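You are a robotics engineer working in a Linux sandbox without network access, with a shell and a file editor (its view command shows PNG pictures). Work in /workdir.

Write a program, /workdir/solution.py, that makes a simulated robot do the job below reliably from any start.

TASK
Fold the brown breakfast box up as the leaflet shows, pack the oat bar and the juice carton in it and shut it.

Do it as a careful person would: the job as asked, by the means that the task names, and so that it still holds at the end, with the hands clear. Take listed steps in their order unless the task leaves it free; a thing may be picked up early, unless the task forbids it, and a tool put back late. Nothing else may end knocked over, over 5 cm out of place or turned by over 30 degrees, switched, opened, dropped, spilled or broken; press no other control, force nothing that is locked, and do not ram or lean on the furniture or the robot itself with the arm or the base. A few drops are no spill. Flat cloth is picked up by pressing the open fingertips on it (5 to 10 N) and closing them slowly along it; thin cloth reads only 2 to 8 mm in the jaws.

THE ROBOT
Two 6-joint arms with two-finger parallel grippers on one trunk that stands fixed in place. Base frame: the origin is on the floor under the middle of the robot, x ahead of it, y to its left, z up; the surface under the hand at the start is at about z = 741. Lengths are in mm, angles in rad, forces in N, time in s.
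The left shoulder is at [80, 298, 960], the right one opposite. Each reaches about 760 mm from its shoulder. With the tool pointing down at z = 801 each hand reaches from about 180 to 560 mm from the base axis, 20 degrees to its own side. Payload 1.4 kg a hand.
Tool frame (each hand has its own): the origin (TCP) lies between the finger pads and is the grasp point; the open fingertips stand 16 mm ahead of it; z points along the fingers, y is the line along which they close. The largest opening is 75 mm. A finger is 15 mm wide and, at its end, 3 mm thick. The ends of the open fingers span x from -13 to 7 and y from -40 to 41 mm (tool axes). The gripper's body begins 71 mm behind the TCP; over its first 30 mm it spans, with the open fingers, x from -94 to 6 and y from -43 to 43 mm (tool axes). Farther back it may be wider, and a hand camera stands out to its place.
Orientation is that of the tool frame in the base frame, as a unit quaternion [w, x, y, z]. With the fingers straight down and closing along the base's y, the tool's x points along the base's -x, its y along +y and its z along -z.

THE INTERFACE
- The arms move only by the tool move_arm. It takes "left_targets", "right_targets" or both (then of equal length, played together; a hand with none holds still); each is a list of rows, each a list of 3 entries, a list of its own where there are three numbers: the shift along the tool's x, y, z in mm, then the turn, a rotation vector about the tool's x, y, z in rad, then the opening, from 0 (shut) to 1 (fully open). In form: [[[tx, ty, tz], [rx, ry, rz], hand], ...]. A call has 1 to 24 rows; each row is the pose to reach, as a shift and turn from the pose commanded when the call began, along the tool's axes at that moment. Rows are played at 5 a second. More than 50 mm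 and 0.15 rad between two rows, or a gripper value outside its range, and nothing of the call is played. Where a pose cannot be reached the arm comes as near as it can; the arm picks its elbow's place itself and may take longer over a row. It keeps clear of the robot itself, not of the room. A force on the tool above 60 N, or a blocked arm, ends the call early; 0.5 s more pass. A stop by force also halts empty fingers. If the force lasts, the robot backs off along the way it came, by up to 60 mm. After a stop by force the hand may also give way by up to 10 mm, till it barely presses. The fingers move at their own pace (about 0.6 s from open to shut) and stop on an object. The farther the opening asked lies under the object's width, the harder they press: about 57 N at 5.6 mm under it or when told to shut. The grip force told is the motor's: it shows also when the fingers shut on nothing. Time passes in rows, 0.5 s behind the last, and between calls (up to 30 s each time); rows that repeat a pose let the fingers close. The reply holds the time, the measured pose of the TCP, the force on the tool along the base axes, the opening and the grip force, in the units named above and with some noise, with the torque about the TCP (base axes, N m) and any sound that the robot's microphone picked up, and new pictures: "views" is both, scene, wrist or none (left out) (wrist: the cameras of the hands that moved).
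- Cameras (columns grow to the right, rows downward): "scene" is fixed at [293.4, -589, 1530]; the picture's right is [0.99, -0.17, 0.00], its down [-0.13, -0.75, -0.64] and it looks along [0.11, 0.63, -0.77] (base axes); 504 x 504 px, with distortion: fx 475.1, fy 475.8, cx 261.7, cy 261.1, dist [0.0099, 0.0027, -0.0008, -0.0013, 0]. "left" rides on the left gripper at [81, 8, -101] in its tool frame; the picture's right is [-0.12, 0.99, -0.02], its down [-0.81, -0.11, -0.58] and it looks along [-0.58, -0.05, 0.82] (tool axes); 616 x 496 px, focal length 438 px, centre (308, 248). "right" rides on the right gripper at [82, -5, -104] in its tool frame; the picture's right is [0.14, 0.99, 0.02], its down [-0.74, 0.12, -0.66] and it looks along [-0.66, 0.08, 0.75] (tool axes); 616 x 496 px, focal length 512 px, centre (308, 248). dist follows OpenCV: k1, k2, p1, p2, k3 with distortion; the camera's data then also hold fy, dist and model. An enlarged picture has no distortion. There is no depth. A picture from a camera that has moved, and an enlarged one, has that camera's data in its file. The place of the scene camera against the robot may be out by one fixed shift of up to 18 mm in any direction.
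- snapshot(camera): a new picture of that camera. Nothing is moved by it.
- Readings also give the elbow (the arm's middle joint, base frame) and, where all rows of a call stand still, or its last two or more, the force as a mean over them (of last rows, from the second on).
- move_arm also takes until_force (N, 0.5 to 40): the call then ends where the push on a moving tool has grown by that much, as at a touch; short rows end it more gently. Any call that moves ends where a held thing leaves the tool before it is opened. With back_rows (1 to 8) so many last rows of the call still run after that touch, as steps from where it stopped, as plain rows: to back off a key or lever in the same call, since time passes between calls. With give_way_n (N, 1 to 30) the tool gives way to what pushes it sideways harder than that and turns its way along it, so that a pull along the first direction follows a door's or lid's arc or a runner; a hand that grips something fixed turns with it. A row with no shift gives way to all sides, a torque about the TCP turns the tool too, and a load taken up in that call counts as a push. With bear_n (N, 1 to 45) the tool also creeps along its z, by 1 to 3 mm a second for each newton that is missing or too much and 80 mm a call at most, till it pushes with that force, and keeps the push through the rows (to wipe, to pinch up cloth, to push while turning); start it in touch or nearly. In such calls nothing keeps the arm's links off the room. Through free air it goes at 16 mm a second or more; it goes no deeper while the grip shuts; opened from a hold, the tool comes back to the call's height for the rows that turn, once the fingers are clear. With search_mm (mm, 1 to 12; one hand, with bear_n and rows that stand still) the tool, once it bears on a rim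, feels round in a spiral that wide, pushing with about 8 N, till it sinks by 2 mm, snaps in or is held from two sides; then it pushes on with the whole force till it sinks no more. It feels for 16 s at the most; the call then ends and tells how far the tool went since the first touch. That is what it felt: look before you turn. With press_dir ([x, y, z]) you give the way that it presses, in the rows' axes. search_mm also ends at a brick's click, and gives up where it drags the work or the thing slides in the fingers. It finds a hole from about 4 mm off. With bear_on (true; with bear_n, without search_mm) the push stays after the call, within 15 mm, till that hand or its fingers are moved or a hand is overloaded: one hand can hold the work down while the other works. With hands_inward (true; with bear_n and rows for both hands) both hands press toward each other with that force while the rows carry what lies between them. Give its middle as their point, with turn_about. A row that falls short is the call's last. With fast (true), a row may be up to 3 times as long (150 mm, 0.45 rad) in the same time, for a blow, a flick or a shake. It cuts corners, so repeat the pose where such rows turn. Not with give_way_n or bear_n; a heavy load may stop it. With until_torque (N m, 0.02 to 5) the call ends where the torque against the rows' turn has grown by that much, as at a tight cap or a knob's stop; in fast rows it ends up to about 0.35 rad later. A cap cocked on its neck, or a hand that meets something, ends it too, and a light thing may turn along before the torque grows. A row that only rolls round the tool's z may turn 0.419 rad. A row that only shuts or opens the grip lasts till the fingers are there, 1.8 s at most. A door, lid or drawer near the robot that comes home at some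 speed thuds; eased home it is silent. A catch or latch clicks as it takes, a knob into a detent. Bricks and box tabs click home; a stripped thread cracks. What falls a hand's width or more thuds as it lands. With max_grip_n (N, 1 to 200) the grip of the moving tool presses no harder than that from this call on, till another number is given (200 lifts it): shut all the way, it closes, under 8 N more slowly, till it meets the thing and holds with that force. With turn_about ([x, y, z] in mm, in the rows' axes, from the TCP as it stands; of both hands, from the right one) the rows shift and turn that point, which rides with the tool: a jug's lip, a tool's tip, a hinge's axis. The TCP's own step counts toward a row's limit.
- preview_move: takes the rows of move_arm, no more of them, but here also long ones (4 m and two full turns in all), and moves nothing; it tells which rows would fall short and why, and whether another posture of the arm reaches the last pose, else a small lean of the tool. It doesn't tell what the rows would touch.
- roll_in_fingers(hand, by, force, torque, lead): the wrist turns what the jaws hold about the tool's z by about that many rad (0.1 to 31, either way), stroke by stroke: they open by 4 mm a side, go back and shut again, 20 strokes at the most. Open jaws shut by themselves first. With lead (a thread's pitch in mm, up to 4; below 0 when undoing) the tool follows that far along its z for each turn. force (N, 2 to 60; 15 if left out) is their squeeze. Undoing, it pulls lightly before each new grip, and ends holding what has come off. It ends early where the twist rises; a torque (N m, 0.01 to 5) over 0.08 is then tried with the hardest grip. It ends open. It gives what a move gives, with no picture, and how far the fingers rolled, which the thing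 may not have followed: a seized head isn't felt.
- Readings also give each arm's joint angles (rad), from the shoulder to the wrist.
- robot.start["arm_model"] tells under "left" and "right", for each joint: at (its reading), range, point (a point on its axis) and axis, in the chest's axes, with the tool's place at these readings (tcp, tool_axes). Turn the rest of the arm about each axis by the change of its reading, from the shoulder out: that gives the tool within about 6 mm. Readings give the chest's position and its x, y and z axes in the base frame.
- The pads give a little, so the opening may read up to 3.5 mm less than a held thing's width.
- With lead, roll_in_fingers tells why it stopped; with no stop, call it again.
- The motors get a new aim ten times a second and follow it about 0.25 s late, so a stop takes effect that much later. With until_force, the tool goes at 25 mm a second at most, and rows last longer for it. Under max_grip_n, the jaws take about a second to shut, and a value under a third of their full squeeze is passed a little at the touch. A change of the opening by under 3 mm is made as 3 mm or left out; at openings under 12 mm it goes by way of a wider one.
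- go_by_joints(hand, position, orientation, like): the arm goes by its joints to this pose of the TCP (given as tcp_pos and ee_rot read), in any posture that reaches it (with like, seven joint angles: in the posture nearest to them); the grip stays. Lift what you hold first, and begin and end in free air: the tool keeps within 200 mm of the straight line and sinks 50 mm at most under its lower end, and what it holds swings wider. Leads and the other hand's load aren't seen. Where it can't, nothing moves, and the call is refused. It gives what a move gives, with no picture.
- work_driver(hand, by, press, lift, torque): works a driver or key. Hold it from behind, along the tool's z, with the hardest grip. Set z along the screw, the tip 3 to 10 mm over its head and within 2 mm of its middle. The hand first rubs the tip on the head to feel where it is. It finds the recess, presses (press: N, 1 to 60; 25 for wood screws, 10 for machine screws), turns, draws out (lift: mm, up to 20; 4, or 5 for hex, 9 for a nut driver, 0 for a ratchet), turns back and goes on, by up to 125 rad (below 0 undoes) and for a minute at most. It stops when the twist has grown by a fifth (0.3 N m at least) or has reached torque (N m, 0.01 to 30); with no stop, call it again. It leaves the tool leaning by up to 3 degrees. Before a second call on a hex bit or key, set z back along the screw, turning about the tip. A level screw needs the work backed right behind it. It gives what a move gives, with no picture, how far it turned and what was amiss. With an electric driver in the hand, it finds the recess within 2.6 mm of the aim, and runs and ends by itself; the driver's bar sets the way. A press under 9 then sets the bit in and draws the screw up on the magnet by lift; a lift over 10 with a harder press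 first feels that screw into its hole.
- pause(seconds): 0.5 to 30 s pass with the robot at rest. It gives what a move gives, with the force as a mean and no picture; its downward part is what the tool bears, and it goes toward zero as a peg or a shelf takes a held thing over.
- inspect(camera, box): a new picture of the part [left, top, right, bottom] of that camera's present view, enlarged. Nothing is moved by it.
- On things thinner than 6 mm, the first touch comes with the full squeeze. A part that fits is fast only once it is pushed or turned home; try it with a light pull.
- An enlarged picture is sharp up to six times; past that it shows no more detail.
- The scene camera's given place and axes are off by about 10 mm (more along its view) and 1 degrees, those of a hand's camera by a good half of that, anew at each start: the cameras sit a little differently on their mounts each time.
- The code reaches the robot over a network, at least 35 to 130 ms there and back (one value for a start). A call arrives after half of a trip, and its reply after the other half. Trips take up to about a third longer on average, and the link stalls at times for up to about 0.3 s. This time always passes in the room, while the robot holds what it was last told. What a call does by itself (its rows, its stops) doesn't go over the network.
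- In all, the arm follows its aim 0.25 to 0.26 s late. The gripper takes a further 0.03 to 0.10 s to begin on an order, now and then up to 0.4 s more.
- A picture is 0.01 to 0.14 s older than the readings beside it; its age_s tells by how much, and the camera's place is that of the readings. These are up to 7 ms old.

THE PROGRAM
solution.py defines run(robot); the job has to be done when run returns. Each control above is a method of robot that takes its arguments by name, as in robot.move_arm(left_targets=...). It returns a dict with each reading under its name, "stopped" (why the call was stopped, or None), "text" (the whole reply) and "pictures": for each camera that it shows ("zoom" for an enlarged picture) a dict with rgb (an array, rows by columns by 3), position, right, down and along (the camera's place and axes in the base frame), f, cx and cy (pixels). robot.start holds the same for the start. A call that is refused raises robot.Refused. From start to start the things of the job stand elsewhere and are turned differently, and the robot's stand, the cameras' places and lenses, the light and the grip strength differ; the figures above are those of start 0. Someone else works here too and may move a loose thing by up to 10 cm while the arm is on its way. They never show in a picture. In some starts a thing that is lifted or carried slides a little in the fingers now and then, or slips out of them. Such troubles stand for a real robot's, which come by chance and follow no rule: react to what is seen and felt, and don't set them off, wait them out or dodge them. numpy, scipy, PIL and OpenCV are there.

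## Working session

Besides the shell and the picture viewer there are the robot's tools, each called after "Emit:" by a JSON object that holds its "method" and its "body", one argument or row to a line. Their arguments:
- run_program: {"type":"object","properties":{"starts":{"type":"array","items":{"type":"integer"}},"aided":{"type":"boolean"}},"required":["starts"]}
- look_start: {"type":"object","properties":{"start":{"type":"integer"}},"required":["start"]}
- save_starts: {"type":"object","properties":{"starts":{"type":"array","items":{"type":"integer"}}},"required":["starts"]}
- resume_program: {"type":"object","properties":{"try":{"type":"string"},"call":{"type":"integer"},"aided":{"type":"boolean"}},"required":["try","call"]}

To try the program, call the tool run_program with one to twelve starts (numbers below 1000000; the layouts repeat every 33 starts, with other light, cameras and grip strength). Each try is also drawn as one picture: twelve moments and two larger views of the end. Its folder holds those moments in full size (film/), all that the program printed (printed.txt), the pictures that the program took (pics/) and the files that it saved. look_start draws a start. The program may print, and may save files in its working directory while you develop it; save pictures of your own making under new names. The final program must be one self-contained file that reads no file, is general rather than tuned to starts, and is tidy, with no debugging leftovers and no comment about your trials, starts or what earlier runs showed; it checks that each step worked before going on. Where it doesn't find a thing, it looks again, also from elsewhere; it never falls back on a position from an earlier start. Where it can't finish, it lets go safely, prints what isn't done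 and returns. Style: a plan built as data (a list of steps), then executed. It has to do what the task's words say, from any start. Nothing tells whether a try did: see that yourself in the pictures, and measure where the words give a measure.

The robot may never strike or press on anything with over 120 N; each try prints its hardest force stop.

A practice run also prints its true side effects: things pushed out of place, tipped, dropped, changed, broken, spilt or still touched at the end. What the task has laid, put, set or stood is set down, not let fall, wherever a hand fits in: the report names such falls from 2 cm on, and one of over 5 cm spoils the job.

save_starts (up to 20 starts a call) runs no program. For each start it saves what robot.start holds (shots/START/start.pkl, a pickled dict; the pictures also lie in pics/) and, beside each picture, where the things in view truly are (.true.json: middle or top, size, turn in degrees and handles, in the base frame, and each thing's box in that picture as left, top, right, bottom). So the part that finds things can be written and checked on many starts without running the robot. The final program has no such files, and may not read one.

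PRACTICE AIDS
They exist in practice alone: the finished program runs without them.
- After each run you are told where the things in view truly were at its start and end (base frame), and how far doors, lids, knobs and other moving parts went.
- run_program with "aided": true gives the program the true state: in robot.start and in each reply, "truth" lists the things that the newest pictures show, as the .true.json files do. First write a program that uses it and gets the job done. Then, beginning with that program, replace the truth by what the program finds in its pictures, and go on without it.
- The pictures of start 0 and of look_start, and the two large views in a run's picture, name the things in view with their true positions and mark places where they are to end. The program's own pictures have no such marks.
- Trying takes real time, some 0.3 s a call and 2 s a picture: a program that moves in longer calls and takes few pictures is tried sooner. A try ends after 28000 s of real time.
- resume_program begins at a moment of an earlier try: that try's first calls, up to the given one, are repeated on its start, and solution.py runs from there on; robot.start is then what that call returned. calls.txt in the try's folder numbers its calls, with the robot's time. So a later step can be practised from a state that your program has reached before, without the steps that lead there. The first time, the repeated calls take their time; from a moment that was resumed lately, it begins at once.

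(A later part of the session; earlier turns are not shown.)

Emit:
{"method": "resume_program", "body": {
  "try": "118_start51",
  "call": 211,
  "aided": true
}}

```text
start 51: the program ran to its end; ended at 570 s after 44 calls; force stops 0; side effects: togo back is still touched; togo left back ear is still touched; picture: runs/133_start51/film.png
truly, at the start (base frame, mm): brown breakfast box middle [359.0, 132.0, 740.0], turned -102.0 degrees; oat bar middle [291.0, 489.0, 748.0], turned -36.0 degrees; brown breakfast box inside top [363.0, 132.0, 742.0], turned -102.0 degrees; juice carton middle [449.0, -300.0, 755.0], turned -154.0 degrees; brown breakfast box left front ear middle [291.0, 286.0, 740.0], turned to -0.0 degrees (shut 90.0, open 0.0); brown breakfast box left outer wall middle [390.0, 272.0, 740.0], turned to 0.0 degrees (shut 90.0, open 0.0); brown breakfast box left wall top middle [398.0, 309.0, 740.0], turned to 0.0 degrees (shut 90.0, open 0.0); brown breakfast box front wall middle [261.0, 154.0, 740.0], turned to 0.0 degrees (shut 90.0, open 0.0); brown breakfast box left inner wall middle [406.0, 345.0, 740.0], turned to 0.0 degrees (shut 90.0, open 0.0); brown breakfast box left back ear middle [486.0, 243.0, 740.0], turned to 0.0 degrees (shut 90.0, open 0.0); brown breakfast box back wall middle [458.0, 111.0, 740.0], turned to -0.0 degrees (shut 90.0, open 0.0); brown breakfast box right front ear middle [233.0, 22.0, 740.0], turned to -0.0 degrees (shut 90.0, open 0.0); brown breakfast box right inner wall middle [312.0, -81.0, 740.0], turned to 0.0 degrees (shut 90.0, open 0.0); brown breakfast box right outer wall middle [328.0, -7.0, 740.0], turned to 0.0 degrees (shut 90.0, open 0.0); brown breakfast box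 left lid wing middle [582.0, 209.0, 740.0], turned to 0.0 degrees (shut 90.0, open 0.0); brown breakfast box right wall top middle [320.0, -44.0, 740.0], turned to 0.0 degrees (shut 90.0, open 0.0)
truly, at the end (base frame, mm): brown breakfast box middle [474.0, -6.0, 742.0], turned -85.0 degrees; oat bar middle [579.0, 340.0, 748.0], turned 4.0 degrees; brown breakfast box inside top [478.0, -6.0, 744.0], turned -85.0 degrees; brown breakfast box left back ear middle [533.0, 134.0, 773.0], turned to -0.5 degrees (shut 90.0, open 0.0); brown breakfast box left lid wing middle [541.0, 125.0, 874.0], turned to 0.0 degrees (shut 90.0, open 0.0); brown breakfast box left outer wall middle [463.0, 136.0, 740.0], turned to 1.2 degrees (shut 90.0, open 0.0); brown breakfast box back wall middle [543.0, 0.0, 777.0], turned to 85.6 degrees (shut 90.0, open 0.0); brown breakfast box left wall top middle [460.0, 174.0, 740.0], turned to 1.1 degrees (shut 90.0, open 0.0); brown breakfast box right lid wing middle [561.0, -120.0, 880.0], turned to 0.0 degrees (shut 90.0, open 0.0); brown breakfast box lid middle [551.0, 3.0, 876.0], turned to -0.1 degrees (shut 90.0, open 0.0); brown breakfast box left inner wall middle [457.0, 211.0, 742.0], turned to 1.2 degrees (shut 90.0, open 0.0); brown breakfast box left front ear middle [381.0, 114.0, 775.0], turned to -43.5 degrees (shut 90.0, open 0.0); brown breakfast box right front ear middle [402.0, -139.0, 781.0], turned to -43.4 degrees (shut 90.0, open 0.0); brown breakfast box front wall middle [412.0, -11.0, 776.0], turned to 96.8 degrees (shut 90.0, open 0.0); brown breakfast box right back ear middle [522.0, -110.0, 780.0], turned to 85.1 degrees (shut 90.0, open 0.0); brown breakfast box right outer wall middle [486.0, -149.0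, 745.0], turned to -0.5 degrees (shut 90.0, open 0.0)
truly, parts that move: brown breakfast box left front ear turns from 90 (shut) to 0 (open) degrees: -0 at the start, -76.2 to 1.3 on the way, -43.5 at the end; brown breakfast box left outer wall turns from 90 (shut) to 0 (open) degrees: 0 at the start, -0.6 to 2.1 on the way, 1.2 at the end; brown breakfast box left wall top turns from 90 (shut) to 0 (open) degrees: 0 at the start, 0 to 5 on the way, 1.1 at the end; brown breakfast box front wall turns from 90 (shut) to 0 (open) degrees: 0 at the start, -0.9 to 161.9 on the way, 96.8 at the end; brown breakfast box left inner wall turns from 90 (shut) to 0 (open) degrees: 0 at the start, 0 to 1.6 on the way, 1.2 at the end; brown breakfast box left back ear turns from 90 (shut) to 0 (open) degrees: 0 at the start, -0.9 to 0.2 on the way, -0.5 at the end; brown breakfast box back wall turns from 90 (shut) to 0 (open) degrees: -0 at the start, -0 to 95.5 on the way, 85.6 at the end; brown breakfast box right front ear turns from 90 (shut) to 0 (open) degrees: -0 at the start, -76.2 to 51.8 on the way, -43.4 at the end
done 100s
```

```bash
cd /workdir && w/lg | grep -v '^ s ' | cut -c1-150
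```

```text
133_start51
== 211: 9 fold the right back ear in
212 l [-91 71 57] e[-0.3 2.2 -0.8] f[-0.8 0.3 -2.8] w2.4
215 r [148 82 20] e[-1.5 -3.5 -0.8] f[0.5 0.3 0.7] w0.0
216 r [146 64 22] e[0.5 2.8 1. ] f[-0.1 -0.3 -0.1] w0.0
 bw=85.8 rbe=21.3 rfe=-43.5 row=-0.5 rw=0.0 box at [-0.5 3.2 2.2] 0.2
218 r [143 52 23] e[1.5 3.5 -0.1] f[-0.1 -0.7 0.2] w0.0
 bw=85.8 rbe=32.9 rfe=-43.5 row=-0.5 rw=0.0 box at [-0.5 3. 2.2] -0.1
220 r [137 42 23] e[3.3 2.5 -0. ] f[-0.4 -0.7 0.6] w0.0
 bw=85.8 rbe=46.7 rfe=-43.5 row=-0.5 rw=0.0 box at [-0.6 2.7 2.2] -0.1
222 r [128 34 24] e[2.4 2.4 0. ] f[-0.4 -0.4 0.1] w0.0
 bw=85.8 rbe=63.1 rfe=-43.5 row=-0.5 rw=0.0 box at [-0.6 2.7 2.2] -0.1
226 r [117 28 24] e[2. 2.1 -0.4] f[-0.3 -0.1 0.4] w0.0
 bw=85.8 rbe=79.4 rfe=-43.5 row=-0.5 rw=0.0 box at [-0.6 2.7 2.2] -0.1
230 r [105 27 24] e[0.5 0.2 -1.2] f[0.2 -0.3 0.5] w0.0
 bw=85.7 fw=96.8 rbe=96.6 rfe=-43.5 row=-0.5 rw=0.0 box at [-0.7 2.7 2.2] 0.1
234 r [93 29 24] e[1. -0.1 -0.9] f[0. -0.1 0.8] w0.0
 bw=85.7 fw=96.8 rbe=110.9 rfe=-43.5 row=-0.5 rw=0.0 box at [-0.7 2.7 2.2] 0.1
238 r [82 34 24] e[-1. -2.5 -1.2] f[0.9 -0.7 1.1] w0.0
 bw=85.7 fw=96.8 rbe=126.6 rfe=-43.5 row=-0.5 rw=0.0 box at [-0.7 2.9 2.2] 0.1
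242 r [73 42 23] e[-0.4 -4.5 -3.5] f[0.6 -0.4 1.1] w0.0
 bw=85.7 fw=96.8 rbe=138.7 rfe=-43.5 row=-0.5 rw=0.0 box at [-0.7 3.1 1.2] 0.3
246 r [73 42 23] e[-1. 0.5 -0.1] f[1.8 -1.1 3.1] w0.0
 bw=85.7 fw=96.8 rbe=143.3 rfe=-43.5 row=-0.5 rw=0.0 box at [-0.7 3.3 1.2] 0.3
251 r [177 37 89] e[0.4 3.2 1.7] f[0.2 -1.1 -0.1] w0.0
 # 255 0.86/596 moved [-1.4 2.5 2. ] 0.6 ERR [-0.2 -1.2 0.7] -0.0 t1 bw=86(86) rbe=89(85) lfe=-20(-44)
== 255: end
done 100s
```

```bash
cd /workdir && ls && wc -l src/*.py && cat solution.py && cat src/z_plan.py
```

```text
bak
dry.sh
final.py
log.txt
pics
runs
shots
solution.py
src
start0
w
   124 src/a_geom.py
    94 src/b_box.py
   358 src/c_arm.py
   360 src/d_see.py
   102 src/e_items.py
   153 src/f_job.py
   278 src/g_prepare.py
   153 src/h_walls.py
   175 src/i_sides.py
    82 src/j_pack.py
   175 src/k_lid.py
    61 src/z_plan.py
  2115 total
exec(open('/workdir/w/dev.py').read())
TRIES=1
def see(job):
    angs(job,1,('rbe','bw','fw','row','rfe','rw'))
    if Dev.n>222:scene(job,(100,30,30),50)
def run(robot):develop(robot,first=9,last=10,resume=('118_start51',211),before=stepwise(3,3,see))


# ---------------------------------------------------------------------------------- the plan

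# `creases` names those that may stand at any angle when the step has gone wrong.
Step = namedtuple("Step", "title action arguments creases", defaults=((), ()))

PLAN = [
    Step("find the things and calibrate", learn_the_place),
    Step("put the oat bar aside", put_aside, ["oat bar"]),
    Step("put the juice carton aside", put_aside, ["juice carton"]),
    Step("square the blank", square_blank),
    Step("lay the oat bar ready", put_aside, ["oat bar"]),
    Step("lay the juice carton ready", put_aside, ["juice carton"]),
    Step("raise the back wall", raise_back_wall, [], ["back wall", "right back ear"]),
    Step("raise the front wall", raise_front_wall, [], ["front wall", "right front ear"]),
    Step("crease the front wall", crease_front_wall, [], ["front wall"]),
    Step("fold the right back ear in", fold_ear, [1, 1], ["right back ear"]),
    Step("fold the right front ear in", fold_ear, [1, -1], ["right front ear"]),
    Step("roll the right side wall over its ears", close_side_wall, [1], side_parts(1)),
    Step("take the box by its right wall", hold_side_wall, [1, 425, 0, -90]),
    Step("fold the left back ear in", fold_ear, [-1, 1], ["left back ear"]),
    Step("fold the left front ear in", fold_ear, [-1, -1], ["left front ear"]),
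    Step("roll the left side wall over its ears", close_side_wall, [-1], side_parts(-1)),
    Step("pack the oat bar", pack, ["oat bar", 22, 14]),
    Step("push the oat bar to the back", push_back, ["oat bar"]),
    Step("pack the juice carton", pack, ["juice carton", -17, -4]),
    Step("fold the tuck flap", fold_flap, [], ["flap"]),
    Step("set the box down", set_box_down),
    Step("fold the wings into the box", fold_wings, [], ["lid", "right wing", "left wing"]),
    Step("tuck the flap in", tuck_flap, [], ["lid", "flap"]),
    Step("press the lid shut", press_lid, [], ["lid"]),
]
TRIES = 3


def carry_out(job, step):
    for attempt in range(1, TRIES + 1):
        try:
            if attempt > 1:
                job.recover(step.creases)
            return step.action(job, *step.arguments)
        except Trouble as trouble:
            print(f"Could not {step.title} (attempt {attempt}): {trouble}.")
    raise Trouble(f"could not {step.title}")


def run(robot):
    job = Job(robot)
    for number, step in enumerate(PLAN):
        try:
            carry_out(job, step)
        except Trouble:
            print("Not done: " + "; ".join(rest.title for rest in PLAN[number:]) + ".")
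            job.free_hands()
            break
    else:
        print("The box is folded, packed and shut.")
    for side in NAMES:
        with suppress(Trouble):
            job.rest(side)
```

```bash
cd /workdir && cat src/h_walls.py src/i_sides.py
```

```text
# ------------------------------------------------------------------- the front and back walls

def one_finger(point, orientation, toward, opening, force=(0, 0, 0)):
    """The waypoint that puts one fingertip at a point: of the two, the one that lies toward a direction."""
    jaw = np.sign(orientation[:3, 1] @ toward)
    return At(shift(*point) @ orientation @ shift(y=-jaw * opening / 2), opening, force)


def edge_grip(x, y, wrist, camera):
    """A pinch on the flat blank, with the wrist and the camera toward two bearings at right angles."""
    return shift(x, y, THICK / 2) @ aim(camera, wrist, 90)


def tilted(side, angle):
    """Lifts one side of the box by turning it about the floor's other side."""
    return about((-108 * side, 0, 0), ry(-angle * side))


def flick_ear(job, push):
    """Lifts the right back ear off the table, by pushing a fingertip on its edge and drawing it up."""
    def at(point, force=(0, 0, 0)):
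        return one_finger(point, aim(-90, 0, 10), X, 50, force)

    edge = np.array([167, 96, 0.])
    job.reach(1, at(edge + (5, 0, 30)).pose, 50)
    job.go(1, at(edge + (5, 0, 6)), at(edge + 4 * X, -1.5 * Z), *[at(edge, (-push, 0, up)) for up in (-2.5, -1, 0, 1)],
           speed=30)
    folds = [swung("right back ear", 0, angle) for angle in (12, 24, 36, 48, 60)]
    job.go(1, *[at(apply(fold, edge), fold[:3, :3] @ (-push, 0, 1)) for fold in folds],
           at(edge + (-15, 0, 55)), at(edge + (10, 0, 70)), speed=60)
    job.box.angles["right back ear"] = 20


def take_back_ear(job):
    """Pinches the right back ear while the left hand holds the blank down. Gives the grip on the flat wall."""
    ear, angles = "right back ear", job.box.angles
    pin = shift(-40, 15, THICK) @ aim(200, 200, 20)
    job.reach(-1, shift(z=25) @ pin, FULL)
    job.go(-1, pin, At(force=-4 * Z), speed=60)
    for push in (5.5, 7, 8.5, 6.5, 8):
        if angles[ear] < 14 and angles["back wall"] < 15:
            job.go(-1, At(force=-4 * push * Z))
            flick_ear(job, push)
            job.look(1, (110, 60, 0), {ear: 15}, ways=[(-50, 0, 25)])
    if angles[ear] < 14 and angles["back wall"] < 15:
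        raise Trouble("the ear does not come off the table")

    orientation, wall = aim(-90, 0, 45) @ ry(16), swung("back wall", angles["back wall"])
    points = [((185, 103, 35), 36), ((180, 103, 7), 36), ((148, 103, 7), 36)]
    points += [(apply(swung(ear, 0, angle), (105 + out, 103, 0)), opening)
               for out, angle, opening in ((42, 25, 36), (38, 45, 30), (16, 45, 20), (16, 45, 12))]
    path = [one_finger(point, orientation, X, opening) for point, opening in points]
    grip = shift(*apply(swung(ear, 0, 45), (121, 103, THICK / 2))) @ orientation
    job.reach(1, wall @ path[0].pose, 36)
    job.go(1, *path, At(grip, 0), frame=job.box.pose @ wall, speed=80, dwell=3)
    job.go(-1, At(), shift(z=40) @ pin)
    angles[ear] = 45
    job.check_pinch(1)
    return grip


def raise_back_wall(job):
    """The right hand draws the back wall up by its ear; the left takes it over and keeps it upright."""
    def hold(angle, out=0):
        return swung("back wall", angle) @ edge_grip(-93, 123, 148, 58) @ shift(z=-out)

    job.look(1, (60, 40, 0), {"back wall": 3, "right back ear": 3})
    grip = take_back_ear(job)
    job.reach(-1, shift(-260, -30, 110) @ aim(-110))
    job.go(1, *[swung("back wall", angle) @ grip for angle in np.linspace(job.box.angles["back wall"], 73, 7)])
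    job.box.angles["back wall"], job.box.pose = 71, job.stand_at(360, -25, -81)
    job.go(1, swung("back wall", 73) @ grip, speed=60)
    job.look(-1, (-70, 60, 30), {"back wall": 6, "lid": 2}, loose=(12, 12, 2, 2, 1, 4))

    angle = job.box.angles["back wall"]
    job.reach(-1, hold(angle, 80), 40)
    job.go(-1, hold(angle))
    job.pinch(-1)
    job.holder = -1
    job.let_go(1)
    job.together({-1: [hold(between) for between in np.linspace(angle, 94, 4)],
                  1: [shift(260, 0, 120) @ aim(-60, -20, 35)]})
    job.box.pose = job.stand_at(475, -15, -86)
    job.box.angles.update({"back wall": 94, "right back ear": 22})
    job.go(-1, hold(94), speed=50)
    job.arms[-1].insist(1)
    job.go(-1, hold(94), At(force=-Z))
    job.look(1, (60, 0, 30), {"back wall": 3, "right back ear": 8})
    if job.box.angles["back wall"] < 85:
        raise Trouble("the back wall is not upright")


def raise_front_wall(job):
    """The left hand tips the box, so that the right can pinch the front ear and draw the wall up by it."""
    def grip(wall, ear, out=0):
        return swung("right front ear", wall, ear) @ edge_grip(127, -102.5, -42, -132) @ shift(z=-out)

    held, tilt, start = inv(job.box.pose) @ job.arms[-1].goal, tilted(1, 8), job.box.angles["front wall"]
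    if start > 35:
        return
    scoop = grip(start, 40)
    job.reach(1, tilt @ shift(60, 0, 30) @ scoop, 50)
    job.together({-1: [tilt @ held], 1: [At(), tilt @ shift(50, 0, -14) @ scoop]})
    job.go(1, tilt @ shift(8, 0, -14) @ scoop, At(tilt @ shift(z=-6) @ scoop, 24), At(tilt @ scoop, 0), speed=50, dwell=3)
    job.together({-1: [At(held, force=-2 * Z)], 1: [grip(start, 52)]}, speed=60)
    job.check_pinch(1, -1)
    job.go(1, *[At(grip(wall, np.interp(wall, (0, 40, 80, 105), (52, 35, -10, -5))), force=-2 * Z)
                for wall in np.linspace(start, 105, 8)])
    job.go(1, grip(80, 0), grip(60, 5), speed=80)
    job.let_go(1)
    job.box.angles.update({"front wall": 52, "right front ear": 0})
    job.look(1, (60, -30, 30), {"front wall": 10, "right front ear": 12})
    if job.box.angles["front wall"] < 35:
        raise Trouble("the front wall did not come up")


def crease_front_wall(job):
    """Presses the front wall far over, so that it stands upright when it has sprung back."""
    def pose(y, z, lean):
        return shift(-35, y, z) @ ry(12) @ aim(0, -90, lean)

    def on_wall(angle):
        return pose(*apply(swung("front wall", angle), (0, -122.5, -1.5))[1:], np.interp(angle, (40, 140), (25, 12)))

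    def push(angle):
        return np.interp(angle, (50, 90, 138, 142, 150), (0, 3.5, 6, 10, 20)) * apply(rx(-min(angle, 150)), Z)

    def press(angles, speed):
        job.together({1: [At(on_wall(angle), force=push(angle)) for angle in angles],
                      -1: [At(force=(0, min(0, .5 - push(angle) @ (0, 1, .4 * (angle > 90))), -1)) for angle in angles]},
                     speed=speed)

    job.reach(1, pose(-135, 100, 15), 0)
    job.go(1, pose(-130, 25, 22))
    press((55, 65, 78, 90, 100, 110, 120, 130, 138), 60)
    press((142, 150, 160), 40)
    job.rig.call("pause", seconds=15)
    press((130, 115), 50)
    job.together({1: [on_wall(angle) for angle in (100, 85, 70, 60)] + [pose(-110, 120, 15)], -1: [At(force=-Z)]}, speed=50)
    job.box.angles.update({"front wall": 89, "right front ear": -14, "left front ear": -18})
    job.look(1, (60, -30, 30), {"front wall": 7, "right front ear": 10, "left front ear": 5, "back wall": 2})
    if job.box.angles["front wall"] < 72:
        raise Trouble("the front wall does not stay upright")


def lean_back_wall(job, angle):
    """Sets the back wall to an angle, if the left hand holds it."""
    if job.holder == -1:
        held = inv(job.box.pose) @ job.arms[-1].goal
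        job.go(-1, At(swung("back wall", angle - job.box.angles["back wall"]) @ held, force=-3 * Z), speed=20, dwell=2)
        job.box.angles["back wall"] = angle


# ------------------------------------------------------------------- the ears and side walls

ENDS = {1: "back", -1: "front"}
# For the right hand, with the ear at 0, 45, 100 and 145 degrees: camera's side, way of the lean, lean.
EAR_AIMS = {1: [(-115, -14, 54), (-115, -8, 49), (-135, -35, 47), (-148, -67, 42)],
            -1: [(-150, -75, 22), (-135, -37, 42), (-130, -20, 42), (-130, -10, 42)]}


def side_parts(side):
    return [f"{NAMES[side]} {part}" for part in ("outer wall", "wall top", "inner wall", "front ear", "back ear")]


def side_wall_angles(job, side):
    """How far a side wall stands up, and how far its inner part is rolled over."""
    outer, top, inner = (job.box.angles[name] for name in side_parts(side)[:3])
    return outer, top + inner


def fold_ear(job, side, end):
    """Sweeps an ear far into the box with the shut fingers, so that it springs back to about square."""
    def at(angle, out=41, up=20):
        point = apply(swung(ear, angles[wall], angle), (side * (105 + out), end * (66.5 + up), -2.5))
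        way = [np.interp(angle, (0, 45, 100, 145), column) for column in zip(*EAR_AIMS[end])]
        return shift(*point) @ mirrored(side, aim(*way))

    wall, ear, angles = f"{ENDS[end]} wall", f"{NAMES[side]} {ENDS[end]} ear", job.box.angles
    arm, start = job.arms[side], angles[ear]
    if start > 79:
        return
    lean_back_wall(job, 86)  # keeps its ear off the floor and the lid's wing clear of the side wall
    if end > 0:
        approach, pressing = [at(start, 100, 70), at(start - 20, 95, 30), at(start - 35, 45)], At(force=1.5 * Y)
    else:
        approach, pressing = [at(start - 35, 55, 100), at(start - 35, 55)], At()
    job.reach(side, approach[0], 0)
    job.go(side, *approach)
    job.go(side, *map(at, np.linspace(start - 10, 147, 9)), pressing, speed=70, dwell=2)
    for _ in range(3):
        if end * job.miss(side)[1] < -8:
            arm.insist(.5)
            job.go(side, pressing, dwell=2)
    job.rig.call("pause", seconds=10)
    arm.relax()
    job.go(side, *map(at, np.linspace(130, 55, 5)), shift(45 * side, 0, 65) @ at(55), speed=80)
    angles[ear] = 81
    job.look(side, (80 * side, 0, 30), {ear: 12, "front wall": 7, "back wall": 2})
    if angles[ear] < 55:
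        raise Trouble("the ear does not stay folded")


def side_wall_finger(side, x, y, z, lean, back, opening, force=(0, 0, 0)):
    """A waypoint for the finger that faces the middle of the box, given as for the right hand."""
    at = one_finger((x, y, z), ry(lean) @ rx(back) @ aim(-90), -X, opening)
    return At(mirrored(side, at.pose), opening, np.multiply(force, (side, 1, 1)))


def rolling(side, inner, down=0, clear=0):
    """A waypoint with one fingertip on the inner wall, and the other by the middle of the upright outer wall."""
    top = min(.85 * inner, 88)
    x, y, z = apply(swung("right inner wall", 90, top, inner - top), (min(210 + inner / 4, 231), 15, -1.5))
    across = 109.5 + np.interp(inner, (70, 90, 120), (11, 8, 0)) - x
    up = max(z - 42 + max(inner - 105, 0) / 4, 0)
    lean = np.degrees(np.arctan2(up, across))
    return side_wall_finger(side, x + clear, y, z, lean, 38, min(np.hypot(across, up), FULL), (-min(down / 2, 1.2), 0, -down))


def raise_side_wall(job, side):
    """Scoops a side wall off the table and stands it up. Leaves the open fingers astride its top."""
    def under(x, z, lean):
        return side_wall_finger(side, x, 0, z, lean, 25, 0)

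    def raising(outer, inner, opening=0):
        fold = swung("right inner wall", outer, inner / 2, inner / 2)
        point = apply(fold, (170 + .8 * opening if limp else 224, 15, -1.5))
        return side_wall_finger(side, *point, 56, 38, opening, outer / 55 * fold[:3, 2])

    start, bend = side_wall_angles(job, side)
    limp = bend > 10  # a bent top passes no push on
    held = inv(job.box.pose) @ job.arms[-side].goal
    holding_down = At(tilted(side, -1) @ held, force=-6 * Z)
    if start > 38:
        job.reach(side, rolling(side, 50, clear=125).pose, FULL)
        job.together({-side: [holding_down], side: [rolling(side, 50, clear=20)]}, speed=50)
    else:
        job.rig.clicks = 0  # the wall's two tabs may click home at any moment from here on
        job.reach(side, under(275, 60, 45).pose, 0)
        job.together({-side: [tilted(side, 7) @ held], side: [At(), under(268, 10, 52)]})
        job.go(side, under(232, 10, 52), speed=60)
        job.together({-side: [holding_down], side: [under(225, 30, 55)]}, speed=60)
        job.go(side, *map(raising, (20, 40, 60, 78, 90), (35, 30, 20, 12, 15)), speed=80)
        if side * job.miss(side)[0] > 16:
            job.go(side, raising(60, 0).pose, raising(25, 0).pose, speed=80)
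            raise Trouble("the side wall does not come up")
        job.go(side, *[raising(90, 15 + .3 * opening, opening) for opening in (0, 9, 18, 27, 36, 44, 52, 60, 68)], speed=60)


def roll_side_wall(job, side):
    """Rolls the inner part of a side wall over the ears and draws it in between the fingers."""
    arm, parts = job.arms[side], side_parts(side)
    for clear in (0, 7, 14):  # the outer fingertip may catch on the wall's top
        job.go(side, *[rolling(side, inner, inner / 30, clear) for inner in (50, 50, 70, 90)],
               rolling(side, 105, 3.5), speed=45, dwell=1)
        if job.miss(side)[2] < -10:
            raise Trouble("the side wall has slipped off the finger")
        if arm.off_goal() < 14:
            break
    job.box.angles.update(zip(parts, (45, 30, 0)))
    job.go(side, *[rolling(side, *stage) for stage in ((120, 3.5), (135, 3), (147, 2.4))], speed=40, dwell=1)
    if arm.off_goal() > 20:
        raise Trouble("the inner wall does not roll in")
    for squeezed in (97, 99, 100, 100):  # the tabs scrape over the floor for the last centimetre
        job.go(side, *[side_wall_finger(side, x, 15, z, 0, 38, 110 - x, (0, 0, -2))
                       for x, z in ((78, 26), (82, 18), (82, 17), (88, 17), (92, 17), (squeezed, 17))], speed=25, dwell=3)
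        if arm.width < 14.5:
            break
    else:
        raise Trouble("the inner wall does not come home")
    job.box.angles.update({**dict.fromkeys(parts, 90), "front wall": 88.5})
    lean_back_wall(job, 88)


def astride(side, z, opening, down=0):
    """A waypoint with the fingers on both sides of a side wall and the palm, which bears the push, on its top."""
    return At(mirrored(side, shift(104.5, 24, z) @ rx(46) @ aim(-90)), opening, -down * Z, .065 * down * X)


def seat_tabs(job, side):
    """Presses the wall's top down with the palm while the fingers guide the tabs to their slots."""
    at = partial(astride, side)
    job.go(side, At(opening=20), at(32, 20), at(21, 20), at(21, 20, 8), speed=25)
    for opening, push in ((7.5, 14), (6.5, 16), (8, 18), (5.5, 20), (7, 24), (8.5, 24), (6, 28), (7.5, 32)):
        job.go(side, at(21, opening, push - 4), *[at(21, opening, push)] * 10)
        job.go(side, at(21, 14, push), dwell=6)
        if job.rig.clicks >= 2:
            job.go(side, at(21, 14, max(push, 19)), dwell=4)
            break
    job.go(side, at(21, None), at(21, 24), At(), at(110, 24), speed=80)
    job.look(side, (60 * side, 0, 30))
    if job.rig.clicks < 2:
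        raise Trouble("the tabs did not click")


def close_side_wall(job, side):
    outer, bend = side_wall_angles(job, side)
    if outer < 20:
        for end in ENDS:  # the wall catches under an ear that stands out
            fold_ear(job, side, end)
    if outer < 80 or bend < 160:
        raise_side_wall(job, side)
        roll_side_wall(job, side)
    else:
        job.reach(side, astride(side, 110, 50).pose, 50)
        job.go(side, astride(side, 32, 50), speed=60)
    seat_tabs(job, side)


def hold_side_wall(job, side, x, y, angle):
    """Takes the box over by a finished side wall and sets it at a place."""
    grip = shift(105 * side, -5, 35) @ rx(39) @ aim(-90)
    if job.holder != side:
        job.reach(side, grip @ shift(z=-70), 30)
        job.go(side, grip)
        job.pinch(side)
        if job.holder:
            job.let_go(-side, 30, 90)
        job.holder = side
    job.rest(-side)
    job.box.pose = job.stand_at(x, y, angle)
    job.go(side, At(grip, force=-2 * Z), At(), At(), At(opening=22), speed=40, dwell=2)
    job.rig.settle(job.arms[side])
    job.pinch(side)
    job.go(side, At(force=-2 * Z))
    job.look(-side, (-70 * side, 0, 30), {"back wall": 2})
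```

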